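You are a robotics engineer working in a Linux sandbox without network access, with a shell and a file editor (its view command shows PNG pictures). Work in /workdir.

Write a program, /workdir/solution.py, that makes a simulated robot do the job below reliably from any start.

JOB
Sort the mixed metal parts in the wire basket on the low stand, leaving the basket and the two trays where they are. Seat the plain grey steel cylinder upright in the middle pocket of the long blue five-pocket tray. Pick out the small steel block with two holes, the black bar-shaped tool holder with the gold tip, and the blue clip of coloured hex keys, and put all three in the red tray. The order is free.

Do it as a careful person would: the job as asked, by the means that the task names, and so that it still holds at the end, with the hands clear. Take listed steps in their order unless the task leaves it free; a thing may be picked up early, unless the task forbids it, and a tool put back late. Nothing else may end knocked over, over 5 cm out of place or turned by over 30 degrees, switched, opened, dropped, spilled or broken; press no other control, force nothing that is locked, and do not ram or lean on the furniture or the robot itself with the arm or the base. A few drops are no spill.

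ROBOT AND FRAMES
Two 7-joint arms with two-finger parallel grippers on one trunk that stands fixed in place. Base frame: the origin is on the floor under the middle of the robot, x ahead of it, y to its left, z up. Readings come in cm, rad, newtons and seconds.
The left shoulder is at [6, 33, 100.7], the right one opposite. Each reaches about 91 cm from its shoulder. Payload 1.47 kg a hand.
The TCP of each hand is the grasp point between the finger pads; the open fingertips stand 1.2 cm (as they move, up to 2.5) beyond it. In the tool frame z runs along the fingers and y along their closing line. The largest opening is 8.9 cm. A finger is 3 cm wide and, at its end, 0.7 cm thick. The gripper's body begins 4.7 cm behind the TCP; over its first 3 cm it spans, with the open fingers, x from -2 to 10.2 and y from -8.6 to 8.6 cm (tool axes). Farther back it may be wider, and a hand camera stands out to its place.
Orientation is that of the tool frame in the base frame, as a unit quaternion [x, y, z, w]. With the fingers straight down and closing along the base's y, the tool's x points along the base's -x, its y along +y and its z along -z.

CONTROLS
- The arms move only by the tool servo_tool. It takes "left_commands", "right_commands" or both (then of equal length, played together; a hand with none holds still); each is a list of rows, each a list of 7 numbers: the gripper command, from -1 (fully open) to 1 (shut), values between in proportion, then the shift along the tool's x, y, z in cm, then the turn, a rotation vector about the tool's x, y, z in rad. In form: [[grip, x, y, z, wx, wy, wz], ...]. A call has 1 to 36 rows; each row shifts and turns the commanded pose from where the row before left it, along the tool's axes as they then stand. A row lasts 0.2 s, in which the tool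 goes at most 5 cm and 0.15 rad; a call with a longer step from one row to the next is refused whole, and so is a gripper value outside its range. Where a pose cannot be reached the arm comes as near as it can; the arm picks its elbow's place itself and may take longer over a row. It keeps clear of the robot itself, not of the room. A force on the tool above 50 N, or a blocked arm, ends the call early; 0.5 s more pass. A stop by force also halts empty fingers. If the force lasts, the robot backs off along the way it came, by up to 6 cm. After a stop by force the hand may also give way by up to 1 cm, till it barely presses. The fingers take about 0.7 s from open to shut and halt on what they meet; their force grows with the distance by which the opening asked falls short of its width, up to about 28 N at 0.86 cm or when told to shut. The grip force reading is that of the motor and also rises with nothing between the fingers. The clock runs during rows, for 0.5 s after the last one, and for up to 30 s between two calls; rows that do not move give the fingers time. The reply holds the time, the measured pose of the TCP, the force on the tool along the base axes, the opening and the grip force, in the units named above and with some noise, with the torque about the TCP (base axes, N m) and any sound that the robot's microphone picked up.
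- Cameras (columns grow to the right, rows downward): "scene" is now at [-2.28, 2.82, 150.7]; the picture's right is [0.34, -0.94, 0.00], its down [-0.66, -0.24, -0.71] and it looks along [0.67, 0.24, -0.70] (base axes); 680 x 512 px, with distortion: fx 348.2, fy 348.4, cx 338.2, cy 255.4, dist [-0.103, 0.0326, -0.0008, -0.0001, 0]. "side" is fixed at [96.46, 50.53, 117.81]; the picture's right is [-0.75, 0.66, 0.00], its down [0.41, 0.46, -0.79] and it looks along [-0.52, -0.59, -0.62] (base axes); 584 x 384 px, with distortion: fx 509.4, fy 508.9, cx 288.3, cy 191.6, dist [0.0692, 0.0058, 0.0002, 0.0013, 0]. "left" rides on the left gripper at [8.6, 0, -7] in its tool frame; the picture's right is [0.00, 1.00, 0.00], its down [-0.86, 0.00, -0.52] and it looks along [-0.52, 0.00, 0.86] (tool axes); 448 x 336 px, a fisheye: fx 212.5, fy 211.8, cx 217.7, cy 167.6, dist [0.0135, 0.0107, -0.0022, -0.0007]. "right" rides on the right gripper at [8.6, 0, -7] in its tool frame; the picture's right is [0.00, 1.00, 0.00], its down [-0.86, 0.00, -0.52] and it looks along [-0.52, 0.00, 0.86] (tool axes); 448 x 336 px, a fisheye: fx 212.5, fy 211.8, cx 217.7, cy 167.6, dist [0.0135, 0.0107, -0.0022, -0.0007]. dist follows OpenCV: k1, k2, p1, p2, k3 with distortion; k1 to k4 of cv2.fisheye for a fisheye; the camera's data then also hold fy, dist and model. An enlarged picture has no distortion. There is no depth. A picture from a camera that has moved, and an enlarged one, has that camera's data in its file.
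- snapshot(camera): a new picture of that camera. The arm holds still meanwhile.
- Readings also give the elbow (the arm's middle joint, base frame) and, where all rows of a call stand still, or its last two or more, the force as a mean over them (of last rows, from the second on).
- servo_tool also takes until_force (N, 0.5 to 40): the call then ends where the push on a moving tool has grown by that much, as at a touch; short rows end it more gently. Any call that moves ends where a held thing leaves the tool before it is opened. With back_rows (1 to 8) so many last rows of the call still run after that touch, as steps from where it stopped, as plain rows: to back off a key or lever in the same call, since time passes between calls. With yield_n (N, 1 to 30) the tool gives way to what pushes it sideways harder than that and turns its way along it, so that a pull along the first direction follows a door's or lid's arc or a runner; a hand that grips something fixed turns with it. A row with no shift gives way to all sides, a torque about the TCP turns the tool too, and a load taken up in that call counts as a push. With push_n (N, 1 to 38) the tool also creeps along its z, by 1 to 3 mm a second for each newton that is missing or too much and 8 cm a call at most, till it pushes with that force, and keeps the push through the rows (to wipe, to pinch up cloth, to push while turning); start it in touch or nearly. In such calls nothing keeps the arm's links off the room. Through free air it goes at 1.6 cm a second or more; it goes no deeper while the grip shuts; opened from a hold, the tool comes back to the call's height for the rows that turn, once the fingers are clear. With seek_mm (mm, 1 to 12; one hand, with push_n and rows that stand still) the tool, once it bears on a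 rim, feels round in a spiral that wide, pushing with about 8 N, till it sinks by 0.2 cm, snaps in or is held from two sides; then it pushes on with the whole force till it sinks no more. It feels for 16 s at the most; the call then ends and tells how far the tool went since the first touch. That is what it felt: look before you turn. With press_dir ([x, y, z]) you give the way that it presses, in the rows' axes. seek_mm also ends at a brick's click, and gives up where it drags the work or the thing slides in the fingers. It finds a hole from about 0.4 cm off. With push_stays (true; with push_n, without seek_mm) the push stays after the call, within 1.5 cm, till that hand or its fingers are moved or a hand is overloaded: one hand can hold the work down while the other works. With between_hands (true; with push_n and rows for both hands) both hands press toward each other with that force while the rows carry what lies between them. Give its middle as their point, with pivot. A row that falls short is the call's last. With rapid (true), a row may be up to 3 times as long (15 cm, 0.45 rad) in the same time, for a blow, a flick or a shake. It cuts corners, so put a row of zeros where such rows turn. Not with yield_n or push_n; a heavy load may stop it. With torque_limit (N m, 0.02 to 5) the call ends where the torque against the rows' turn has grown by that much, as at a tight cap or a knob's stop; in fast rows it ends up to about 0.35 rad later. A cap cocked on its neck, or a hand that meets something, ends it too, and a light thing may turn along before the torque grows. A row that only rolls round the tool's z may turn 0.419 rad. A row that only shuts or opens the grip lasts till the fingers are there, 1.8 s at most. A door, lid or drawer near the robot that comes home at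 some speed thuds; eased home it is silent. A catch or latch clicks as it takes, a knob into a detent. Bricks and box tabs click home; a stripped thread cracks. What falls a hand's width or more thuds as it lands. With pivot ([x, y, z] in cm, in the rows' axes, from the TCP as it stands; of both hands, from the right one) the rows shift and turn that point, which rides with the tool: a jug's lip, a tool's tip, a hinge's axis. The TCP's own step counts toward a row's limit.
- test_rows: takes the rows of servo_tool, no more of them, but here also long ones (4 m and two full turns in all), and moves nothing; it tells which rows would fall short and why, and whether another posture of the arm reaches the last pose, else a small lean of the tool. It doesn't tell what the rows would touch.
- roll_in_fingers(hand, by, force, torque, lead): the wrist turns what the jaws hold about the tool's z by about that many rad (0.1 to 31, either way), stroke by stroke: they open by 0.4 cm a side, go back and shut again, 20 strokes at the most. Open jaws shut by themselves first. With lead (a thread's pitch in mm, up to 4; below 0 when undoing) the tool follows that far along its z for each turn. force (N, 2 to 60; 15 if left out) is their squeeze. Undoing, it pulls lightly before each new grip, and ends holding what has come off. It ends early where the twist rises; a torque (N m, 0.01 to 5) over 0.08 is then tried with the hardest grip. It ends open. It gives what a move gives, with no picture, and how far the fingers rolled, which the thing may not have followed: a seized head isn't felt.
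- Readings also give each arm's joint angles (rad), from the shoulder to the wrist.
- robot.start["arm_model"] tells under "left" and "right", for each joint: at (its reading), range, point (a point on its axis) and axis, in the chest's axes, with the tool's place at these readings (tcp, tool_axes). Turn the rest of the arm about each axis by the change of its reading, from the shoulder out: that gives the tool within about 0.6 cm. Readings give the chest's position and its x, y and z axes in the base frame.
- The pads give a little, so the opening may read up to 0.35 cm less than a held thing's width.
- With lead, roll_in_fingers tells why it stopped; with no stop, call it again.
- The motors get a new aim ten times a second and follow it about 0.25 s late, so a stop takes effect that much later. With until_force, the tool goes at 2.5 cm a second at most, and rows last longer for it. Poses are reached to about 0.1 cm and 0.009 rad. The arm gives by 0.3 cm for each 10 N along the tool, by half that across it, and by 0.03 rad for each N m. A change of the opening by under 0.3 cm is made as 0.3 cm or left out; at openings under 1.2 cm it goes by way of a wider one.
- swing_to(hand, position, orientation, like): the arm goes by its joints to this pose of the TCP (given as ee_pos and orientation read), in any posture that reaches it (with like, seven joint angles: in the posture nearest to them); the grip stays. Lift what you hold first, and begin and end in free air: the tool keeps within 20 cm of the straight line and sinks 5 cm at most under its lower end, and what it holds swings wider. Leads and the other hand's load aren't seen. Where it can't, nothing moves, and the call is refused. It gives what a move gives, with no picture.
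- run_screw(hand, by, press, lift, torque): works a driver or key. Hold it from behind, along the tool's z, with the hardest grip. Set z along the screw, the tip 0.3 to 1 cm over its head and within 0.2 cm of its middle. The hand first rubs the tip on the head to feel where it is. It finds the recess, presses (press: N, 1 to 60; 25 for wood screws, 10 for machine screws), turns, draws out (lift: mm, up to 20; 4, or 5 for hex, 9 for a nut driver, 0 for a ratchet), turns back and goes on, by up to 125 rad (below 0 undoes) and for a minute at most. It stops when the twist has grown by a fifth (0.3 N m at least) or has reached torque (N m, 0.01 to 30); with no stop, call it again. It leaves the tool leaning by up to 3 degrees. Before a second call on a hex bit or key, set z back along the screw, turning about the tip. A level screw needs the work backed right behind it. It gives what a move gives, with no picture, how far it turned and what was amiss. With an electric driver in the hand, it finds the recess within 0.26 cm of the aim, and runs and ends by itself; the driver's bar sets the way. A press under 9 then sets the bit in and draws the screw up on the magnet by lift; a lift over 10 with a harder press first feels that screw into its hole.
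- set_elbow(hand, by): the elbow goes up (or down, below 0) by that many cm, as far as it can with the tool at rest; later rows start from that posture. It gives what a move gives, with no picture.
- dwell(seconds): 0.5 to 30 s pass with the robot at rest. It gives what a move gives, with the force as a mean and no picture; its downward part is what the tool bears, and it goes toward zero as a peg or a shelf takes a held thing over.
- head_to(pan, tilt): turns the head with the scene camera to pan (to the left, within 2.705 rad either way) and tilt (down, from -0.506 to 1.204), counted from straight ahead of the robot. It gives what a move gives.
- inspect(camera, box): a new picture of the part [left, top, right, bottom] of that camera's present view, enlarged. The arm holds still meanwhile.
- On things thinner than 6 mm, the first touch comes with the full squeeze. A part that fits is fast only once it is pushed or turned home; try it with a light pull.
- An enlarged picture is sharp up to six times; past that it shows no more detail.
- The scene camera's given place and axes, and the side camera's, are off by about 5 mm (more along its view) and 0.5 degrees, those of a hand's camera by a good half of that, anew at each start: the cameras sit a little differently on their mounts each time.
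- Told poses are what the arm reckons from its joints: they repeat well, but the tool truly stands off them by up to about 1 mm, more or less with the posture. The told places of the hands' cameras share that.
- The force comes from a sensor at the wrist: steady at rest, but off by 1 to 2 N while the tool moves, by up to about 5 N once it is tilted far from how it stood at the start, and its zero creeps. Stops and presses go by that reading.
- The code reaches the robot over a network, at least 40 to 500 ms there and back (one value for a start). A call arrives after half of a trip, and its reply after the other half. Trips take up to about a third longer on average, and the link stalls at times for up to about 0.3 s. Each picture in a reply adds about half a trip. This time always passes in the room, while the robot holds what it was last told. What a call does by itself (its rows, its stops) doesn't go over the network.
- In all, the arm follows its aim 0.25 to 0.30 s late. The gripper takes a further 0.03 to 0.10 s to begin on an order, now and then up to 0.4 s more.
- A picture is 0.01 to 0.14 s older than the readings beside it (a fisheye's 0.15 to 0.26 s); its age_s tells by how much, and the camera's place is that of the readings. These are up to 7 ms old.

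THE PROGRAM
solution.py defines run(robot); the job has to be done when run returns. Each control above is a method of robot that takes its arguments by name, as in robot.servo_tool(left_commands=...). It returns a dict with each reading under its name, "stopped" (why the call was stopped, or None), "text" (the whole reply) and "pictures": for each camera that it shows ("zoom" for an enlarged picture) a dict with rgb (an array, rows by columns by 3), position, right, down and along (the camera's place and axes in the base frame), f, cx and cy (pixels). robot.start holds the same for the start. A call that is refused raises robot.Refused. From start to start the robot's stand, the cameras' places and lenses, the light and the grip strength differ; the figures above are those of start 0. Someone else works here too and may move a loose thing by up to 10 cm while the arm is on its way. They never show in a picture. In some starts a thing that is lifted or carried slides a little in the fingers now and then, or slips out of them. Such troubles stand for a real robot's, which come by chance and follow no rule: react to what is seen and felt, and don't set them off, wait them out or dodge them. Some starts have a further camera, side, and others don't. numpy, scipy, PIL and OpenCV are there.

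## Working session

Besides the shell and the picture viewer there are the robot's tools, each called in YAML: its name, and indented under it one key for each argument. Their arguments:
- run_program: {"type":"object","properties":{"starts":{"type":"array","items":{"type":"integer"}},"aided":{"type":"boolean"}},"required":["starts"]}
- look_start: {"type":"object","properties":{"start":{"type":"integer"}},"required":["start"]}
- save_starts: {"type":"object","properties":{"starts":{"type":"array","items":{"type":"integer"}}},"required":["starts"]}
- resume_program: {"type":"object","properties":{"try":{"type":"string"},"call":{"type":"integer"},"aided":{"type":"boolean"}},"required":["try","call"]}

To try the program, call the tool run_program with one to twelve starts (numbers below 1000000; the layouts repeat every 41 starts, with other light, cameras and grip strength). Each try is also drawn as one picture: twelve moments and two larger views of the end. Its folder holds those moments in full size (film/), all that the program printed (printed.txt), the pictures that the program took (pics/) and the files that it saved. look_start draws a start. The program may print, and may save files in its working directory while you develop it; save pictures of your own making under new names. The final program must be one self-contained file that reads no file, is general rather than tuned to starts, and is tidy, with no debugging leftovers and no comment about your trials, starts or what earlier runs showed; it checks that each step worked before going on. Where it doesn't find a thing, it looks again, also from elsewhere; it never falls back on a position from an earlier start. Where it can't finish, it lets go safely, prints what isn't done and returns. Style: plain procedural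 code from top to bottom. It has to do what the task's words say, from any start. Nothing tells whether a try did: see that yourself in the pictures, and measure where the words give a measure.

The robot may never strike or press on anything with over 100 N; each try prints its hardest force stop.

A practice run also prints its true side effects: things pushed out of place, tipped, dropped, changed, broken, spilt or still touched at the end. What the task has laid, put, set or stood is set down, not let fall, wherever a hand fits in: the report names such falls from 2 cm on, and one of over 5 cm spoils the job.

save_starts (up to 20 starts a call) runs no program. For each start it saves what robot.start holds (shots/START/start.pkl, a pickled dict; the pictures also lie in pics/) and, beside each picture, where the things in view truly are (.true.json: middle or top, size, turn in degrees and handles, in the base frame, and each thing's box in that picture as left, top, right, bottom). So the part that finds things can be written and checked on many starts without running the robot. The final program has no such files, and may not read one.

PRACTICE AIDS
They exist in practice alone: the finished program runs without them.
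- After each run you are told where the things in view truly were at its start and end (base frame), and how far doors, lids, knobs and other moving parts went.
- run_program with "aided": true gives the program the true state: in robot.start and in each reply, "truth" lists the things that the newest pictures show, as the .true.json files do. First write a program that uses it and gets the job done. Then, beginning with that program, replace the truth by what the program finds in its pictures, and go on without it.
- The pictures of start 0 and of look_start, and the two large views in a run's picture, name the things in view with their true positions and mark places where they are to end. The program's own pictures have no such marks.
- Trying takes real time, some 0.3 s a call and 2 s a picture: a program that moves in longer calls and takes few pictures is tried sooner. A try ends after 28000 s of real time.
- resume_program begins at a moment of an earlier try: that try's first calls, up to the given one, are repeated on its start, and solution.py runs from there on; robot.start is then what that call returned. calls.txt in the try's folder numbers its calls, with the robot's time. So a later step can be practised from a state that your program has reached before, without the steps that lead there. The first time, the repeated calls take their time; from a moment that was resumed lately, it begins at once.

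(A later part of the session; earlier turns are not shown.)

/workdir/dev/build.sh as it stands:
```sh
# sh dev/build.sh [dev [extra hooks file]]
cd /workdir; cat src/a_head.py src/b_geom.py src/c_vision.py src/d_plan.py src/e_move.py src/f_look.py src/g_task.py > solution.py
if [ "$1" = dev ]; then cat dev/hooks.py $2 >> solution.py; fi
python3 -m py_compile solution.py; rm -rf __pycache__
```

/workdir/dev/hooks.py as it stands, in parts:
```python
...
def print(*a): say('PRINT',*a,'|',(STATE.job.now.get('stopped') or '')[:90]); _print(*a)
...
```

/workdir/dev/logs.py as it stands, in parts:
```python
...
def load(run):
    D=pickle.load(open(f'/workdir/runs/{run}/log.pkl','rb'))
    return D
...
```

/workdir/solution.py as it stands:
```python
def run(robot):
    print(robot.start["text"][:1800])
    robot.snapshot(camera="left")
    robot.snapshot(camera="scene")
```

```bash
cd /workdir && export OMP_NUM_THREADS=1 && cp tmp/solution_034_12of12.py solution.py && cat > tmp/s7.py <<'E'
import glob,pickle,os,cv2,numpy as np
R={}
for k in range(100,160):
    s=pickle.load(open(f'/workdir/shots/{k}/start.pkl','rb')); row=[]
    for c in('right','left','scene'):
        im=s['pictures'][c]['rgb'].astype(np.float32); h,w=im.shape[:2]; im=im[h//5:h*3//4,w//5:w*4//5]; g=im.mean(2)
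        hi=np.abs(cv2.Laplacian(g,cv2.CV_32F)); mid=np.abs(cv2.Laplacian(cv2.GaussianBlur(g,(0,0),1.5),cv2.CV_32F))
        m=im.reshape(-1,3)[g.ravel()>np.percentile(g,80)].mean(0)
        row+=[np.median(g),m[0]/m[2],m[1]*2/(m[0]+m[2]),np.percentile(hi,97)/np.percentile(mid,97),np.percentile(hi,30)/np.median(g)]
    R[k]=row
K=np.array(list(R)); A=np.array(list(R.values())); Z=(A-np.median(A,0))/A.std(0)
names=[c+' '+n for c in('right','left','scene') for n in('bright','r/b','g','sharp','noise')]
for j,n in enumerate(names):
    o=np.argsort(A[:,j]); print(n,[(int(K[i]),round(float(A[i,j]),2)) for i in o[:2]],'...',[(int(K[i]),round(float(A[i,j]),2)) for i in o[-2:]])
w=np.r_[[1]*5,[.3]*5,[.5]*5]; o=np.argsort(-(Z**2)@w); print([int(k) for k in K[o[:16]]])
E
python3 tmp/s7.py
```

```text
right bright [(133, 49.67), (148, 53.33)] ... [(130, 97.33), (138, 118.67)]
right r/b [(141, 0.76), (119, 0.83)] ... [(111, 1.24), (129, 1.3)]
right g [(142, 0.93), (156, 0.95)] ... [(118, 1.03), (141, 1.04)]
right sharp [(132, 2.55), (119, 2.7)] ... [(153, 9.88), (106, 10.2)]
right noise [(128, 0.02), (134, 0.02)] ... [(153, 0.08), (156, 0.09)]
left bright [(150, 63.0), (148, 64.0)] ... [(157, 105.0), (113, 123.67)]
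left r/b [(146, 0.85), (119, 0.86)] ... [(111, 1.16), (116, 1.18)]
left g [(112, 0.97), (147, 0.97)] ... [(149, 1.02), (151, 1.03)]
left sharp [(118, 2.31), (128, 2.45)] ... [(132, 9.04), (117, 9.65)]
left noise [(152, 0.01), (118, 0.01)] ... [(136, 0.06), (132, 0.07)]
scene bright [(129, 38.0), (136, 39.67)] ... [(138, 83.0), (134, 84.33)]
scene r/b [(156, 0.9), (114, 0.91)] ... [(116, 1.14), (106, 1.16)]
scene g [(127, 0.96), (136, 0.97)] ... [(151, 1.02), (101, 1.03)]
scene sharp [(133, 4.04), (136, 4.06)] ... [(101, 9.47), (103, 9.65)]
scene noise [(116, 0.02), (138, 0.02)] ... [(136, 0.07), (147, 0.07)]
[138, 141, 111, 156, 150, 129, 142, 148, 106, 149, 143, 153, 136, 113, 112, 147]
```

```bash
cd /workdir && sh dev/build.sh dev
```

```text
(no output)
```

run_program:
  starts: [138,141,111,156,129,142,148,106,119,132,133,136]
  aided: true

```text
start 138: the program ran to its end; ended at 729 s after 317 calls; force stops 0; side effects: none; picture: runs/036_start138/film.png
truly, at the start (base frame, cm): steel blank middle [64.1, 17.2, 56.8], turned 135.0 degrees; blue tray third pocket top [71.5, -0.8, 54.2], turned -135.0 degrees; spare chuck jaw middle [59.9, -1.2, 54.7], turned 135.0 degrees; reject tray middle [78.5, -7.8, 55.8], turned -135.0 degrees; turning tool holder middle [58.6, 10.2, 55.0], turned 135.0 degrees; hex key set middle [69.8, 8.7, 55.2], turned 135.0 degrees; bright parts basket middle [70.5, -0.5, 64.1], turned 135.0 degrees; stand mat middle [68.3, 6.4, 52.7], its own corners [[106.3, 1.7, 53.1], [66.1, 41.2, 48.4], [33.3, 7.9, 47.6], [72.6, -31.3, 53.1]], 96% lying open; pocket tray middle [71.5, -0.8, 54.6], turned -135.0 degrees
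truly, at the end (base frame, cm): steel blank middle [71.3, -0.8, 57.2], turned 134.0 degrees; blue tray third pocket top [71.4, -0.8, 54.2], turned -135.0 degrees; spare chuck jaw middle [77.3, -13.3, 55.1], turned 136.0 degrees; reject tray middle [78.5, -7.9, 55.8], turned -134.0 degrees; turning tool holder middle [80.1, -7.1, 55.4], turned 134.0 degrees; hex key set middle [78.8, -4.2, 55.6], turned 46.0 degrees
Trouble: the hex key clip has slipped from the fingers
Trouble: the left hand was stopped on its way
All four parts are in their places.

start 141: the program ran to its end; ended at 612 s after 283 calls; force stops 0; side effects: none; picture: runs/036_start141/film.png
truly, at the start (base frame, cm): steel blank middle [67.7, 20.7, 56.8], turned 135.0 degrees; blue tray third pocket top [75.0, 2.7, 54.2], turned -135.0 degrees; spare chuck jaw middle [63.4, 2.3, 54.7], turned 135.0 degrees; reject tray middle [82.0, -4.2, 55.8], turned -135.0 degrees; turning tool holder middle [62.1, 13.7, 55.0], turned 135.0 degrees; hex key set middle [73.3, 12.3, 55.2], turned 135.0 degrees; bright parts basket middle [74.0, 3.1, 64.1], turned 135.0 degrees; pocket tray middle [75.0, 2.7, 54.6], turned -135.0 degrees; stand mat middle [71.8, 9.9, 52.7], its own corners [[109.8, 5.3, 53.1], [69.7, 44.7, 48.4], [36.8, 11.5, 47.6], [76.1, -27.8, 53.1]], 96% lying open
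truly, at the end (base frame, cm): steel blank middle [75.1, 2.7, 57.2], turned 108.0 degrees; blue tray third pocket top [75.0, 2.7, 54.2], turned -135.0 degrees; spare chuck jaw middle [81.0, -9.8, 55.1], turned 136.0 degrees; reject tray middle [82.2, -4.4, 55.8], turned -134.0 degrees; turning tool holder middle [81.4, -5.9, 55.4], turned 132.0 degrees; hex key set middle [82.3, -0.8, 55.6], turned -134.0 degrees
All four parts are in their places.

start 111: the program ran to its end; ended at 632 s after 288 calls; force stops 0; side effects: none; picture: runs/036_start111/film.png
truly, at the start (base frame, cm): steel blank middle [67.7, 20.7, 56.8], turned 135.0 degrees; blue tray third pocket top [75.0, 2.7, 54.2], turned -135.0 degrees; spare chuck jaw middle [63.4, 2.3, 54.7], turned 135.0 degrees; reject tray middle [82.0, -4.2, 55.8], turned -135.0 degrees; turning tool holder middle [62.1, 13.7, 55.0], turned 135.0 degrees; hex key set middle [73.3, 12.3, 55.2], turned 135.0 degrees; stand mat middle [71.8, 9.9, 52.7], its own corners [[109.8, 5.3, 53.1], [69.7, 44.7, 48.4], [36.8, 11.5, 47.6], [76.1, -27.8, 53.1]], 96% lying open; bright parts basket middle [74.0, 3.1, 64.1], turned 135.0 degrees; pocket tray middle [75.0, 2.7, 54.6], turned -135.0 degrees
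truly, at the end (base frame, cm): steel blank middle [75.0, 2.8, 57.2], turned 145.0 degrees; blue tray third pocket top [75.0, 2.8, 54.2], turned -135.0 degrees; spare chuck jaw middle [81.0, -9.7, 55.1], turned 136.0 degrees; reject tray middle [82.2, -4.4, 55.8], turned -134.0 degrees; turning tool holder middle [81.3, -6.0, 55.4], turned 132.0 degrees; hex key set middle [82.2, -0.8, 55.6], turned -134.0 degrees
All four parts are in their places.

start 156: the program ran to its end; ended at 629 s after 305 calls; force stops 0; side effects: none; picture: runs/036_start156/film.png
truly, at the start (base frame, cm): steel blank middle [64.1, 17.2, 56.8], turned 135.0 degrees; blue tray third pocket top [71.5, -0.8, 54.2], turned -135.0 degrees; spare chuck jaw middle [59.9, -1.2, 54.7], turned 135.0 degrees; reject tray middle [78.5, -7.8, 55.8], turned -135.0 degrees; turning tool holder middle [58.6, 10.2, 55.0], turned 135.0 degrees; hex key set middle [69.8, 8.7, 55.2], turned 135.0 degrees; bright parts basket middle [70.5, -0.5, 64.1], turned 135.0 degrees; pocket tray middle [71.5, -0.8, 54.6], turned -135.0 degrees; stand mat middle [68.3, 6.4, 52.7], its own corners [[106.3, 1.7, 53.1], [66.1, 41.2, 48.4], [33.3, 7.9, 47.6], [72.6, -31.3, 53.1]], 96% lying open
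truly, at the end (base frame, cm): steel blank middle [71.6, -0.8, 57.2], turned 135.0 degrees; blue tray third pocket top [71.6, -0.8, 54.2], turned -135.0 degrees; spare chuck jaw middle [77.3, -13.3, 55.1], turned 136.0 degrees; reject tray middle [78.6, -7.8, 55.8], turned -134.0 degrees; turning tool holder middle [77.7, -9.4, 55.4], turned 136.0 degrees; hex key set middle [78.8, -4.2, 55.6], turned -134.0 degrees
Trouble: the cylinder does not go into the pocket
All four parts are in their places.

start 129: the program ran to its end; ended at 744 s after 336 calls; force stops 0; side effects: none; picture: runs/036_start129/film.png
truly, at the start (base frame, cm): steel blank middle [67.7, 20.7, 56.8], turned 135.0 degrees; blue tray third pocket top [75.0, 2.7, 54.2], turned -135.0 degrees; spare chuck jaw middle [63.4, 2.3, 54.7], turned 135.0 degrees; reject tray middle [82.0, -4.2, 55.8], turned -135.0 degrees; turning tool holder middle [62.1, 13.7, 55.0], turned 135.0 degrees; hex key set middle [73.3, 12.3, 55.2], turned 135.0 degrees; stand mat middle [71.8, 9.9, 52.7], its own corners [[109.8, 5.3, 53.1], [69.7, 44.7, 48.4], [36.8, 11.5, 47.6], [76.1, -27.8, 53.1]], 96% lying open; bright parts basket middle [74.0, 3.1, 64.1], turned 135.0 degrees; pocket tray middle [75.0, 2.7, 54.6], turned -135.0 degrees
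truly, at the end (base frame, cm): steel blank middle [75.0, 2.8, 57.2], turned 122.0 degrees; blue tray third pocket top [75.0, 2.7, 54.2], turned -135.0 degrees; spare chuck jaw middle [80.7, -9.7, 55.1], turned 136.0 degrees; reject tray middle [82.0, -4.3, 55.8], turned -134.0 degrees; turning tool holder middle [81.4, -5.8, 55.4], turned 132.0 degrees; hex key set middle [82.1, -0.7, 55.6], turned -134.0 degrees
Trouble: the steel block has slipped from the fingers
Trouble: the left hand was stopped on its way
All four parts are in their places.

start 142: the program ran to its end; ended at 519 s after 242 calls; force stops 0; side effects: none; picture: runs/036_start142/film.png
truly, at the start (base frame, cm): steel blank middle [64.1, 17.2, 56.8], turned 135.0 degrees; blue tray third pocket top [71.5, -0.8, 54.2], turned -135.0 degrees; spare chuck jaw middle [59.9, -1.2, 54.7], turned 135.0 degrees; reject tray middle [78.5, -7.8, 55.8], turned -135.0 degrees; turning tool holder middle [58.6, 10.2, 55.0], turned 135.0 degrees; hex key set middle [69.8, 8.7, 55.2], turned 135.0 degrees; bright parts basket middle [70.5, -0.5, 64.1], turned 135.0 degrees; stand mat middle [68.3, 6.4, 52.7], its own corners [[106.3, 1.7, 53.1], [66.1, 41.2, 48.4], [33.3, 7.9, 47.6], [72.6, -31.3, 53.1]], 96% lying open; pocket tray middle [71.5, -0.8, 54.6], turned -135.0 degrees
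truly, at the end (base frame, cm): steel blank middle [71.4, -0.7, 57.2], turned 135.0 degrees; blue tray third pocket top [71.5, -0.8, 54.2], turned -135.0 degrees; spare chuck jaw middle [77.1, -13.1, 55.1], turned 134.0 degrees; reject tray middle [78.5, -7.6, 55.8], turned -136.0 degrees; turning tool holder middle [77.7, -9.1, 55.4], turned 131.0 degrees; hex key set middle [78.8, -4.0, 55.6], turned 44.0 degrees
Trouble: the hex key clip has slipped from the fingers
All four parts are in their places.

start 148: the program ran to its end; ended at 646 s after 269 calls; force stops 0; side effects: none; picture: runs/036_start148/film.png
truly, at the start (base frame, cm): steel blank middle [67.7, 13.7, 56.8], turned 135.0 degrees; blue tray third pocket top [75.0, -4.3, 54.2], turned -135.0 degrees; spare chuck jaw middle [63.4, -4.7, 54.7], turned 135.0 degrees; reject tray middle [82.0, -11.3, 55.8], turned -135.0 degrees; turning tool holder middle [62.1, 6.7, 55.0], turned 135.0 degrees; hex key set middle [73.3, 5.2, 55.2], turned 135.0 degrees; bright parts basket middle [74.0, -4.0, 64.1], turned 135.0 degrees; stand mat middle [71.8, 2.9, 52.7], its own corners [[109.8, -1.8, 53.1], [69.7, 37.7, 48.4], [36.8, 4.4, 47.6], [76.1, -34.9, 53.1]], 96% lying open; pocket tray middle [75.0, -4.3, 54.6], turned -135.0 degrees
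truly, at the end (base frame, cm): steel blank middle [75.0, -4.3, 57.2], turned 136.0 degrees; blue tray third pocket top [75.0, -4.3, 54.2], turned -135.0 degrees; spare chuck jaw middle [81.8, -16.2, 55.1], turned 137.0 degrees; reject tray middle [82.1, -11.6, 55.8], turned -133.0 degrees; turning tool holder middle [81.5, -13.1, 56.8], turned 137.0 degrees; hex key set middle [82.2, -8.0, 55.6], turned -133.0 degrees
All four parts are in their places.

start 106: the program ran to its end; ended at 625 s after 270 calls; force stops 0; side effects: none; picture: runs/036_start106/film.png
truly, at the start (base frame, cm): steel blank middle [60.6, 20.7, 56.8], turned 135.0 degrees; blue tray third pocket top [67.9, 2.7, 54.2], turned -135.0 degrees; spare chuck jaw middle [56.4, 2.3, 54.7], turned 135.0 degrees; reject tray middle [75.0, -4.2, 55.8], turned -135.0 degrees; turning tool holder middle [55.0, 13.7, 55.0], turned 135.0 degrees; hex key set middle [66.2, 12.3, 55.2], turned 135.0 degrees; bright parts basket middle [67.0, 3.1, 64.1], turned 135.0 degrees; pocket tray middle [67.9, 2.7, 54.6], turned -135.0 degrees; stand mat middle [64.7, 9.9, 52.7], its own corners [[102.7, 5.3, 53.1], [62.6, 44.7, 48.4], [29.8, 11.5, 47.6], [69.1, -27.8, 53.1]], 96% lying open
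truly, at the end (base frame, cm): steel blank middle [67.9, 2.7, 57.2], turned 135.0 degrees; blue tray third pocket top [67.9, 2.8, 54.2], turned -135.0 degrees; spare chuck jaw middle [73.6, -9.3, 55.1], turned 135.0 degrees; reject tray middle [74.7, -4.0, 55.8], turned -135.0 degrees; turning tool holder middle [73.9, -5.7, 55.4], turned 135.0 degrees; hex key set middle [75.1, -0.3, 55.6], turned 45.0 degrees
Trouble: the hex key clip has slipped from the fingers
Trouble: the steel block has slipped from the fingers
All four parts are in their places.

start 119: the program ran to its end; ended at 714 s after 268 calls; force stops 0; side effects: none; picture: runs/036_start119/film.png
truly, at the start (base frame, cm): steel blank middle [64.1, 17.2, 56.8], turned 135.0 degrees; blue tray third pocket top [71.5, -0.8, 54.2], turned -135.0 degrees; spare chuck jaw middle [59.9, -1.2, 54.7], turned 135.0 degrees; reject tray middle [78.5, -7.8, 55.8], turned -135.0 degrees; turning tool holder middle [58.6, 10.2, 55.0], turned 135.0 degrees; hex key set middle [69.8, 8.7, 55.2], turned 135.0 degrees; bright parts basket middle [70.5, -0.5, 64.1], turned 135.0 degrees; stand mat middle [68.3, 6.4, 52.7], its own corners [[106.3, 1.7, 53.1], [66.1, 41.2, 48.4], [33.3, 7.9, 47.6], [72.6, -31.3, 53.1]], 96% lying open; pocket tray middle [71.5, -0.8, 54.6], turned -135.0 degrees
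truly, at the end (base frame, cm): steel blank middle [71.5, -0.7, 57.2], turned 137.0 degrees; blue tray third pocket top [71.4, -0.7, 54.2], turned -135.0 degrees; spare chuck jaw middle [77.1, -13.1, 55.1], turned 135.0 degrees; reject tray middle [78.5, -7.6, 55.8], turned -135.0 degrees; turning tool holder middle [77.5, -9.2, 55.4], turned 132.0 degrees; hex key set middle [78.8, -3.9, 55.6], turned 45.0 degrees
Trouble: the steel block has shifted too far in the fingers
All four parts are in their places.

start 132: the program ran to its end; ended at 590 s after 266 calls; force stops 0; side effects: none; picture: runs/036_start132/film.png
truly, at the start (base frame, cm): steel blank middle [67.7, 13.7, 56.8], turned 135.0 degrees; blue tray third pocket top [75.0, -4.3, 54.2], turned -135.0 degrees; spare chuck jaw middle [63.4, -4.7, 54.7], turned 135.0 degrees; reject tray middle [82.0, -11.3, 55.8], turned -135.0 degrees; turning tool holder middle [62.1, 6.7, 55.0], turned 135.0 degrees; hex key set middle [73.3, 5.2, 55.2], turned 135.0 degrees; bright parts basket middle [74.0, -4.0, 64.1], turned 135.0 degrees; pocket tray middle [75.0, -4.3, 54.6], turned -135.0 degrees; stand mat middle [71.8, 2.9, 52.7], its own corners [[109.8, -1.8, 53.1], [69.7, 37.7, 48.4], [36.8, 4.4, 47.6], [76.1, -34.9, 53.1]], 96% lying open
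truly, at the end (base frame, cm): steel blank middle [74.9, -4.4, 57.2], turned 132.0 degrees; blue tray third pocket top [75.0, -4.4, 54.2], turned -135.0 degrees; spare chuck jaw middle [80.7, -17.0, 55.1], turned 137.0 degrees; reject tray middle [82.0, -11.5, 55.8], turned -134.0 degrees; turning tool holder middle [81.1, -13.0, 55.4], turned 132.0 degrees; hex key set middle [82.1, -7.9, 55.6], turned -134.0 degrees
Trouble: the steel cylinder has slid in the fingers
All four parts are in their places.

start 133: the program ran to its end; ended at 806 s after 351 calls; force stops 0; side effects: none; picture: runs/036_start133/film.png
truly, at the start (base frame, cm): steel blank middle [67.7, 20.7, 56.8], turned 135.0 degrees; blue tray third pocket top [75.0, 2.7, 54.2], turned -135.0 degrees; spare chuck jaw middle [63.4, 2.3, 54.7], turned 135.0 degrees; reject tray middle [82.0, -4.2, 55.8], turned -135.0 degrees; turning tool holder middle [62.1, 13.7, 55.0], turned 135.0 degrees; hex key set middle [73.3, 12.3, 55.2], turned 135.0 degrees; stand mat middle [71.8, 9.9, 52.7], its own corners [[109.8, 5.3, 53.1], [69.7, 44.7, 48.4], [36.8, 11.5, 47.6], [76.1, -27.8, 53.1]], 96% lying open; bright parts basket middle [74.0, 3.1, 64.1], turned 135.0 degrees; pocket tray middle [75.0, 2.7, 54.6], turned -135.0 degrees
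truly, at the end (base frame, cm): steel blank middle [75.0, 2.8, 57.2], turned 73.0 degrees; blue tray third pocket top [75.0, 2.8, 54.2], turned -135.0 degrees; spare chuck jaw middle [81.0, -9.6, 55.1], turned 136.0 degrees; reject tray middle [82.1, -4.3, 55.8], turned -134.0 degrees; turning tool holder middle [81.4, -5.9, 55.4], turned 131.0 degrees; hex key set middle [82.2, -0.8, 55.6], turned -134.0 degrees
Trouble: the hex key clip has slipped from the fingers
Trouble: the right hand finds no free way
Trouble: the tool holder has slipped from the fingers
Trouble: the left wrist would come too near the basket
All four parts are in their places.

start 136: the program ran to its end; ended at 877 s after 381 calls; force stops 0; side effects: none; picture: runs/036_start136/film.png
truly, at the start (base frame, cm): steel blank middle [67.7, 13.7, 56.8], turned 135.0 degrees; blue tray third pocket top [75.0, -4.3, 54.2], turned -135.0 degrees; spare chuck jaw middle [63.4, -4.7, 54.7], turned 135.0 degrees; reject tray middle [82.0, -11.3, 55.8], turned -135.0 degrees; turning tool holder middle [62.1, 6.7, 55.0], turned 135.0 degrees; hex key set middle [73.3, 5.2, 55.2], turned 135.0 degrees; stand mat middle [71.8, 2.9, 52.7], its own corners [[109.8, -1.8, 53.1], [69.7, 37.7, 48.4], [36.8, 4.4, 47.6], [76.1, -34.9, 53.1]], 96% lying open; bright parts basket middle [74.0, -4.0, 64.1], turned 135.0 degrees; pocket tray middle [75.0, -4.3, 54.6], turned -135.0 degrees
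truly, at the end (base frame, cm): steel blank middle [75.0, -4.3, 57.2], turned 128.0 degrees; blue tray third pocket top [75.0, -4.3, 54.2], turned -135.0 degrees; spare chuck jaw middle [80.9, -16.8, 55.1], turned 136.0 degrees; reject tray middle [82.1, -11.4, 55.8], turned -135.0 degrees; turning tool holder middle [81.3, -12.9, 55.4], turned 132.0 degrees; hex key set middle [82.2, -7.8, 55.6], turned -135.0 degrees
Trouble: the tool holder has slipped from the fingers
Trouble: the tool holder has slipped from the fingers
Trouble: the tool holder has slipped from the fingers
Trouble: the tool holder has slipped from the fingers
Trouble: the tool holder has slipped from the fingers
All four parts are in their places.
```

```bash
cd /workdir && cp tmp/solution_034_12of12.py solution.py && wc solution.py && diff -rq src tmp/src_v034; cat dev/build.sh; ls; ls tries 2>/dev/null | tail -30
```

```text
 1523 10014 76367 solution.py
# sh dev/build.sh [dev [extra hooks file]]
cd /workdir; cat src/a_head.py src/b_geom.py src/c_vision.py src/d_plan.py src/e_move.py src/f_look.py src/g_task.py > solution.py
if [ "$1" = dev ]; then cat dev/hooks.py $2 >> solution.py; fi
python3 -m py_compile solution.py; rm -rf __pycache__
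dev
pics
runs
shots
solution.py
src
start0
tmp
```

```bash
cd /workdir && sed -n 1,420p solution.py
```

```text
"""Sort the parts in the wire basket: the cylinder into the middle pocket, the rest into the red tray.

Lengths are in cm and angles in rad. A pose is a 4 x 4 matrix in the base frame. Each thing's own
frame sits in its middle, with x along its length and z up when it lies or stands as usual.
"""
from collections import Counter
from itertools import product
from types import SimpleNamespace

import cv2
import numpy as np
from scipy.ndimage import gaussian_filter1d, maximum_filter1d
from scipy.spatial.transform import Rotation

# ---------------------------------------------------------------- what is known about the things

SIZE = {
    "keys": np.array([10.5, 3.6, 2.8]),
    "block": np.array([5.6, 2.6, 1.8]),
    "holder": np.array([12.0, 2.0, 2.0]),
    "cylinder": np.array([4.5, 4.5, 6.0]),
    "red": np.array([17.0, 9.0, 4.0]),
    "blue": np.array([25.6, 5.4, 1.6]),
}
WEIGHT = {"keys": 1.6, "block": 2.0, "holder": 3.7, "cylinder": 7.3}
WORDS = {"keys": "hex key clip", "block": "steel block", "holder": "tool holder",
         "cylinder": "steel cylinder", "red": "red tray", "blue": "pocket tray"}
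PARTS = ("keys", "block", "holder", "cylinder")
TRAYS = ("blue", "red")
WALL, FLOOR = 0.3, 0.4                # how thick these are in both trays
RIM = np.array([27.8, 17.5, 14.4])    # the basket's rim: half length, half width, height
RIM_RADIUS = 0.45
TRAY_SIDE = {"keys": 1, "block": -1}  # the red tray's wall that a part lies against
TRAY_PITCH = {"keys": [0], "block": [0], "holder": [0, 5, 10]}  # in degrees, as a part goes into that tray
TRAY_YAW = {"keys": [0, 4, -4], "block": [0, 5, -5], "holder": [0, -4, -8]}

# ---------------------------------------------------------------- and about the robot

SHOULDER = {"left": np.array([6.0, 33.0, 100.7]), "right": np.array([6.0, -33.0, 100.7])}
UPPER_ARM, FOREARM = 29.76, 35.11     # shoulder to elbow, and elbow to wrist joint
FOREARM_KINK = 0.223                  # between the latter line and the forearm's axis
WRIST_BACK, WRIST_ASIDE = 24.67, 7.6  # the wrist joint behind the TCP and off the tool's axis
WRIST_RADIUS = 3.9
FULL_OPENING = 8.9
PAD_HALF, FINGER = 1.55, 1.4          # half a pad's width, and a finger's thickness
TILTS = np.radians([-30, -20, -10, 0, 8, 15, 19, 23, 27, 31, 35])
STEEP = 0.7                           # the cosine of the greatest lean of the hand
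TIPPING = 1.12                        # how far a part is tipped to set it up or to lay it down
AWKWARD = 1.5                         # the cost from which a grasp is a last resort
HOVER = 4.4                           # the height over a grasp from which the hand takes a last look
RISES = (0.0, HOVER / 2, HOVER)
SAG = 1.3                             # extra room under a load, in case it slides in the fingers
RELEASE = 0.5                         # how much the fingers open to let go
PRESS = 0.4                           # how far past a touch the fingers aim, to draw a part along
TOUCH, BUMP, SHOVE = 2.0, 4.0, 12.0   # the forces (N) that end a careful move, a low travel and a push
PARK_HEIGHT = 92.0
GATE_HEIGHT = 22.0                    # over the basket's floor, where the elbow may swing
ELBOW_UP = [0.0, -0.3, 0.0, 2.4, 0.0, 0.8, 0.0]
CORNERS = np.array(list(product((-1.0, 1.0), repeat=3)))
UP = np.array([0.0, 0.0, 1.0])

# ---------------------------------------------------------------- and about pictures

COLOURS = ["red", "blue", "yellow", "grey", "dark", "shine", "black", "any"]
ALIKE = {"keys": ["blue"], "blue": ["keys"], "block": ["cylinder", "holder"], "cylinder": ["block", "holder"]}
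RUN = 14                              # points along each short run of an edge
WIDE, COARSE, FINE = (3, 2, 1.2), (1.2, 0.7), (0.4, 0.3)  # how far from an edge the picture is searched, step by step
FREE = np.diag([1.0, 1.0, 1.0, 0.3, 0.3, 0.3])
FLAT, LEVEL = FREE[[0, 1, 5]], FREE[[0, 1, 2, 5]]
CLEAR, FAINT = 0.45, 0.3              # how well a thing must show: at a first look, and at the least
HEAD_TURNS = [(0.0, 0.9), (0.5, 0.9), (-0.5, 0.9), (0.0, 0.6), (0.0, 1.15)]
VIEWPOINTS = [[(6, -12), (-9, -12)], [(14, -6), (-2, -3)], [(-15, -6), (2, -18)]]  # over the basket, in pairs


class Trouble(Exception):
    """A step did not work; the job looks again and starts that step anew."""


class Slip(Trouble):
    """A part has slid in the fingers, or out of them."""


# ---------------------------------------------------------------- poses


def shift(x=0.0, y=0.0, z=0.0):
    pose = np.eye(4)
    pose[:3, 3] = x, y, z
    return pose


def turn(x=0.0, y=0.0, z=0.0):
    pose = np.eye(4)
    pose[:3, :3] = Rotation.from_rotvec([x, y, z]).as_matrix()
    return pose


def nudged(pose, step):
    """The pose shifted by step[:3] and turned about its own middle by step[3:], in base axes."""
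    result = turn(*step[3:6]) @ pose
    result[:3, 3] = pose[:3, 3] + step[:3]
    return result


def raised(poses, height):
    return shift(z=height) @ poses


def carried(pose, points):
    return np.asarray(points) @ pose[:3, :3].T + pose[:3, 3]


def heading(pose):
    return np.arctan2(pose[1, 0], pose[0, 0])


def lean(tilt):
    """The tool with its camera ahead and its fingers down, leaning forward by tilt."""
    return turn(y=-tilt) @ turn(x=np.pi)


def difference(start, end):
    """The shift and the rotation vector, in base axes, that lead from one pose to another."""
    return np.r_[end[:3, 3] - start[:3, 3], Rotation.from_matrix(end[:3, :3] @ start[:3, :3].T).as_rotvec()]


def between(start, end, step, swing):
    """Poses on the straight way to end, at most step cm and swing rad apart."""
    way = difference(start, end)
    count = int(max(1, np.ceil(np.linalg.norm(way[:3]) / step), np.ceil(np.linalg.norm(way[3:]) / swing)))
    return [nudged(start, way * (i + 1) / count) for i in range(count)]


def half_height(name, pose):
    """How far a thing in this pose reaches below its middle."""
    if name == "cylinder":
        return SIZE[name][2] / 2 * abs(pose[2, 2]) + SIZE[name][0] / 2 * np.hypot(pose[2, 0], pose[2, 1])
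    return np.abs(pose[2, :3]) @ SIZE[name] / 2


def lying_frames(name, pose):
    """The thing's frame renamed so that z is its most upward axis, with the sizes along the new axes.

    There is one for each way that x can point; the fingers close along y.
    """
    if name == "cylinder":
        axis = pose[:3, 2] * np.sign(pose[2, 2] + 1e-9)
        frame = pose.copy()
        if axis[2] > 0.7:
            across = np.cross(axis, [1.0, 0.0, 0.0])
            across /= np.linalg.norm(across)
            frame[:3, :3] = np.column_stack([np.cross(across, axis), across, axis])
            return [(frame @ turn(z=angle), SIZE[name]) for angle in np.radians(range(0, 360, 15))]
        across = np.cross(UP, axis) / np.linalg.norm(axis[:2])
        frame[:3, :3] = np.column_stack([axis, across, np.cross(axis, across)])
        return [(frame @ turn(z=angle), SIZE[name][::-1]) for angle in (0, np.pi)]
    top = np.argmax(np.abs(pose[2, :3]))
    frames = []
    for first, sign in product([k for k in range(3) if k != top], (1, -1)):
        x, z = pose[:3, first] * sign, pose[:3, top] * np.sign(pose[2, top])
        frame = pose.copy()
        frame[:3, :3] = np.column_stack([x, np.cross(z, x), z])
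        frames.append((frame, SIZE[name][[first, 3 - first - top, top]]))
    return frames


# ---------------------------------------------------------------- shapes as boxes, and gaps between them


def spans(*limits):
    """Middles and half sizes of boxes given as (x0, x1, y0, y1, z0, z1)."""
    limits = np.array(limits, float).reshape(-1, 3, 2)
    return limits.mean(2), np.abs(limits[:, :, 1] - limits[:, :, 0]) / 2


def fingertip(width):
    """How far the fingertips stand beyond the TCP; they swing back as they open."""
    return np.sqrt(5.47 ** 2 - (width / 2 - 0.75) ** 2) - 2.9


def hand_shape(width):
    tip, inner = fingertip(width), width / 2
    knuckle = np.interp(width, [0, 3.3, 5.6, 8.9], [5.3, 6.7, 7.7, 8.6])
    limits = []
    for s in (1, -1):
        limits += [(-PAD_HALF, PAD_HALF, s * inner, s * (inner + 0.7), tip - 4.1, tip),
                   (-0.85, 0.85, s * (inner + 0.7), s * (inner + 1.4), tip - 4.1, tip - 0.75),
                   (-1.4, 1.4, s * (inner + 0.3), s * (inner + 1.9), tip - 6.5, tip - 4.0),
                   (-1.0, 1.0, s * (inner + 1.5), s * (inner + 3.2), tip - 7.0, tip - 4.8),
                   (-0.7, 0.7, s * (inner + 3.0), s * knuckle, tip - 11.0, tip - 5.8)]
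    limits += [(-2.9, 2.9, -5.2, 5.2, -8, -4.7), (-3.35, 3.35, -5.2, 5.2, -12, -8),
               (-3.8, 3.8, -5.2, 5.2, -15.5, -12), (-3.8, 3.8, -5.4, 3.8, -21.5, -15.5),
               (-5.7, -3.3, -2.2, 2.2, -12, -8),
               (7.4, 10.9, -1.5, 1.5, -10.0, -6.7), (3.3, 8.0, -0.6, 0.6, -12.8, -9)]
    return spans(*limits)


def thing_boxes(name, pose):
    """A thing as a list of (pose, half size)."""
    half = SIZE[name] / 2
    if name == "cylinder":
        return [(pose @ turn(z=k * np.pi / 4), half * [1, np.tan(np.pi / 8), 1]) for k in range(4)]
    if name != "red":
        return [(pose, half)]
    x, y, z = half
    middles, halves = spans((-x, x, -y, y, -z, FLOOR - z), (-x, x, y - WALL, y, -z, z), (-x, x, -y, WALL - y, -z, z),
                            (x - WALL, x, -y, y, -z, z), (-x, WALL - x, -y, y, -z, z))
    return [(pose @ shift(*middle), size) for middle, size in zip(middles, halves)]


def basket_boxes(basket):
    """The basket's four walls, its handles, and the room taken by the bracket beside it."""
    x, y, z = RIM
    r = RIM_RADIUS
    limits = [(14, x + 10, -y - 9, -y - 3.6, z + 6.5, z + 12)]
    for s in (1, -1):
        limits += [(-x, x, s * (y - r), s * (y + r), 0, z + r - 0.15), (s * (x - r), s * (x + r), -y, y, 0, z + r),
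                   (s * x, s * (x + 1.7), -12, 12, z, z + 6.8)]
    return [(basket @ shift(*middle), size) for middle, size in zip(*spans(*limits))]


def surroundings(job, without=(), room=0.15):
    """Everything that hand and load must keep off, each box with the room to be left around it."""
    boxes = [(job.basket @ shift(z=-5), np.array([RIM[0], RIM[1], 5.0]), 0.2)]
    boxes += [(*box, 0.5) for box in basket_boxes(job.basket)]
    for name, pose in job.poses.items():
        if name not in without:
            boxes += [(*box, room) for box in thing_boxes(name, pose)]
    return boxes


def gaps(poses, shape, boxes):
    """For each pose of a shape, its least spare distance from the boxes (separating axes)."""
    poses = np.asarray(poses, np.float32).reshape(-1, 4, 4)
    middles, halves = (np.asarray(part, np.float32).reshape(-1, 3) for part in shape)
    least = np.full(len(poses), 9.0, np.float32)
    own_axes = np.broadcast_to(np.eye(3, dtype=np.float32), (len(poses), 3, 3))
    for pose, half, room in boxes:
        axes = pose[:3, :3].T.astype(np.float32) @ poses[:, :3, :3]
        offset = (pose[:3, 3].astype(np.float32) - poses[:, None, :3, 3]) @ poses[:, :3, :3]
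        mixed = np.cross(own_axes[:, :, None], axes[:, None]).reshape(-1, 9, 3)
        length = np.linalg.norm(mixed, axis=2, keepdims=True)
        lines = np.concatenate([own_axes, axes, np.where(length > 0.02, mixed / (length + 1e-9), axes[:, :1])], 1)
        extent = np.abs(lines @ axes.transpose(0, 2, 1)) @ half.astype(np.float32)
        apart = np.abs(lines @ offset.transpose(0, 2, 1) - lines @ middles.T) - np.abs(lines) @ halves.T
        least = np.minimum(least, (apart - extent[:, :, None]).max(1).min(1) - room)
    return least


def thing_gaps(name, poses, boxes):
    return np.min([gaps(poses @ pose, (np.zeros(3), half), boxes) for pose, half in thing_boxes(name, np.eye(4))], 0)


def unit(vectors):
    return vectors / (np.linalg.norm(vectors, axis=-1, keepdims=True) + 1e-9)


def spare_reach(hand, tools):
    """The reach left at each tool pose; below zero also where the wrist would twist or lean too far."""
    tools = np.reshape(tools, (-1, 4, 4))
    back = SHOULDER[hand] - tools[:, :3, 3] + WRIST_BACK * tools[:, :3, 2]
    along = np.sum(back * tools[:, :3, 2], 1)
    aside = np.linalg.norm(back - along[:, None] * tools[:, :3, 2], axis=1)
    spare = UPPER_ARM + FOREARM - 0.25 - np.hypot(along, aside - WRIST_ASIDE)
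    facing = np.sum(unit(tools[:, :2, 3] - SHOULDER[hand][:2]) * tools[:, :2, 0], 1)
    return np.where((facing > -0.55) & (tools[:, 2, 2] < -STEEP), spare, -9.0)


def wrist_gaps(job, tools, joint, hinge, forearm):
    """The spare room between the wrist, taken as a few balls, and what stands up around the basket."""
    behind = tools[:, :3, 3] - WRIST_BACK * tools[:, :3, 2]
    balls = np.stack([behind + 4.2 * tools[:, :3, 2], behind - 1.6 * tools[:, :3, 2], joint + 3 * hinge, joint - hinge,
                      joint - 5 * hinge, joint - 4 * hinge + 6 * forearm, joint + 12 * forearm], 1)
    outside = [np.abs(carried(np.linalg.inv(pose), balls)) - half for pose, half in basket_boxes(job.basket)]
    return np.linalg.norm(np.maximum(outside, 0), axis=3).min((0, 2)) - WRIST_RADIUS - 0.5


def wrist_posture(hand, tools, swivel):
    """The wrist's joint, its hinge and the forearm's direction, with the elbow turned so far from straight up."""
    z = tools[:, :3, 2]
    joint = behind = tools[:, :3, 3] - WRIST_BACK * z
    for _ in range(4):
        back = SHOULDER[hand] - joint
        length = np.linalg.norm(back, axis=1, keepdims=True)
        bend = np.arccos(np.minimum((FOREARM ** 2 + length ** 2 - UPPER_ARM ** 2) / (2 * FOREARM * length), 1))
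        left = unit(np.cross(back, UP))
        elbow = np.cross(left, back / length) * np.cos(swivel) + left * np.sin(swivel)
        forearm = back / length * np.cos(bend + FOREARM_KINK) + elbow * np.sin(bend + FOREARM_KINK)
        hinge = unit(np.cross(z, forearm))
        joint = behind + WRIST_ASIDE * np.cross(hinge, z)
    return joint, hinge, forearm


def hand_gaps(job, hand, tools, width, boxes):
    """The spare room of the hand among the boxes, and of the wrist in the better of two postures."""
    tools = np.reshape(tools, (-1, 4, 4))
    wrist = np.maximum(*[wrist_gaps(job, tools, *wrist_posture(hand, tools, swivel)) for swivel in (0.0, 0.3)])
    return np.minimum(gaps(tools, hand_shape(width), boxes), wrist - 0.3)


# ---------------------------------------------------------------- the arm's joints


def arm_pose(job, hand, joints):
    """The tool's pose at these joint angles, the joints' points and axes, and how the joints move the tool."""
    model = job.robot.start["arm_model"][hand]
    points, axes = np.array([*model["point"], model["tcp"]]), np.array([*model["axis"], *model["tool_axes"]])
    for i, change in enumerate(joints - model["at"]):
        rotation = cv2.Rodrigues(axes[i] * change)[0]
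        points[i + 1:] = (points[i + 1:] - points[i]) @ rotation.T + points[i]
        axes[i + 1:] = axes[i + 1:] @ rotation.T
    points += job.robot.start["chest position"]
    tool = shift(*points[7])
    tool[:3, :3] = axes[7:].T
    return tool, points, axes, np.r_[np.cross(axes[:7], points[7] - points[:7]).T, axes[:7].T]


def joints_at(job, hand, joints, goal):
    """The joint angles at a pose near by: the arm gets there with the least turn of its joints."""
    for _ in range(2):
        tool, _, _, slopes = arm_pose(job, hand, joints)
        damping = np.diag([0.3] * 3 + [3e-5] * 3)
        joints = joints + slopes.T @ np.linalg.solve(slopes @ slopes.T + damping, difference(tool, goal))
    return joints


def arm_room(job, hand, joints, way):
    """The least spare room of the wrist as the arm goes through the poses of the way from these joint angles."""
    states = []
    for before, after in zip(way, way[1:]):
        for pose in between(before, after, 2.0, 0.1):
            joints = joints_at(job, hand, joints, pose)
            _, points, axes, _ = arm_pose(job, hand, joints)
            states.append((pose, points[5], axes[5], -axes[4]))
    return wrist_gaps(job, *map(np.array, zip(*states))).min()


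def postures(job, hand, joints):
    """Other joint angles for the same pose of the tool, with the elbow swung ever farther to either side."""
    tool = arm_pose(job, hand, joints)[0]
    found = []
    for sign in (1, -1):
        swung, direction = joints, sign * np.eye(7)[2]
        for count in range(1, 31):
            free = np.linalg.svd(arm_pose(job, hand, swung)[3])[2][-1]
            direction = free * np.sign(free @ direction)
            swung = joints_at(job, hand, swung + 0.1 * direction, tool)
            if count % 3 == 0 and abs(swung[2]) < 0.9 and np.abs(swung[[4, 6]]).max() < 2.6:
                found.append(swung)
    return found

# ---------------------------------------------------------------- the things' edges, as the cameras see them


def runs_between(start, end, length):
    """Evenly spaced values from start to end, in runs that cover at most 2 cm of the length each."""
    count = int(np.ceil(length / 2.0 - 1e-6))
    share = (np.arange(count * RUN).reshape(count, RUN, 1) + 0.5) / max(count * RUN, 1)
    return start + share * (np.asarray(end) - start)


def slab(colour, half, radius=0.0, pose=np.eye(4)):
    """The edges of a box with rounded upright corners; one without height is a mark on a face.

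    Each edge is a run of points, the normals of the two faces that meet there and the way outward, a length, a colour.
    """
    def facing(angle):
        return np.concatenate([np.cos(angle), np.sin(angle), 0 * angle], -1)

    height = half[2] * UP
    middles = np.array([[1, 1, 0], [-1, 1, 0], [-1, -1, 0], [1, -1, 0], [1, 1, 0]]) * (np.array(half) - radius)
    outline, edges = [], []
    for quarter, (middle, following) in enumerate(zip(middles, middles[1:])):
        angles = np.linspace(quarter, quarter + 1, 9 if radius else 2)[:, None] * np.pi / 2
        outline += [(middle + radius * normals, normals)
                    for normals in facing(runs_between(angles[0], angles[-1], radius * np.pi / 2))]
        outline += [(points + radius * facing(angles[-1]), facing(angles[-1]))
                    for points in runs_between(middle, following, np.linalg.norm(following - middle))]
        for one, other in zip(facing(angles), facing(angles[1:])):
            edges += [(middle + radius * unit(one + other) + points, one, other, one + other)
                      for points in runs_between(-height, height, 2 * half[2])]
    for points, normals in outline:
        if half[2]:
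            edges += [(points + s * height, normals, s * UP, normals + s * UP) for s in (1, -1)]
        else:
            edges += [(points, UP, UP, normals)]
    return [(carried(pose, points), [(normal + 0 * points) @ pose[:3, :3].T for normal in normals],
             np.linalg.norm(np.diff(points, axis=0), axis=1).sum(), COLOURS.index(colour))
            for points, *normals in edges]


def edge_models():
    """The edges of everything that is looked for, each in its own frame; the fingers are fully open."""
    sideways = turn(x=np.pi / 2)
    slabs = {
        "keys": [slab("blue", (5.25, 1.4, 0.23), 0.25, shift(y=y) @ sideways) for y in (1.55, -1.55)]
        + [slab("yellow", (3.8, 0.36, 0.2), 0.0, shift(-0.5, -0.85, 0.95))],
        "block": [slab("grey", SIZE["block"] / 2 - 0.03)]
        + [slab("dark", (0.59, 0.59, 0), 0.59, shift(x, 0, 0.9)) for x in (0.72, -1.48)],
        "holder": [slab("dark", SIZE["holder"] / 2), slab("yellow", (0.6, 0.6, 0.15), 0.0, shift(5.6, -0.3, 1.15))],
        "cylinder": [slab("grey", (2.22, 2.22, 2.93), 2.22)],
        "red": [slab("red", SIZE["red"] / 2, 1.1), slab("any", (8.2, 4.2, 0), 0.8, shift(z=2))],
        "blue": [slab("blue", SIZE["blue"] / 2)]
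        + [slab("any", (2.38, 2.4, 0), 0.0, shift(5.06 * k, 0, 0.8)) for k in range(-2, 3)],
        "basket": [slab("shine", (RIM[0], 0.35, 0.35), 0.0, shift(0, s * RIM[1], RIM[2])) for s in (1, -1)]
        + [slab("shine", (0.35, RIM[1], 0.35), 0.0, shift(s * RIM[0], 0, RIM[2])) for s in (1, -1)],
        "fingers": [slab("black", (1.45, 1.86, 0), 0.3, shift(0, s * 4.47, -0.83) @ turn(x=s * np.pi / 2))
                    for s in (1, -1)]
        + [slab("black", (1.5, 0.23, 0.6), 0.0, shift(0, s * 4.98, 0.45)) for s in (1, -1)],
    }
    return {name: [np.array(column) for column in zip(*sum(parts, []))] for name, parts in slabs.items()}


# ---------------------------------------------------------------- pictures


def camera_pose(picture):
    pose = shift(*picture["position"])
    pose[:3, :3] = np.column_stack([picture["right"], picture["down"], picture["along"]])
    return pose
```

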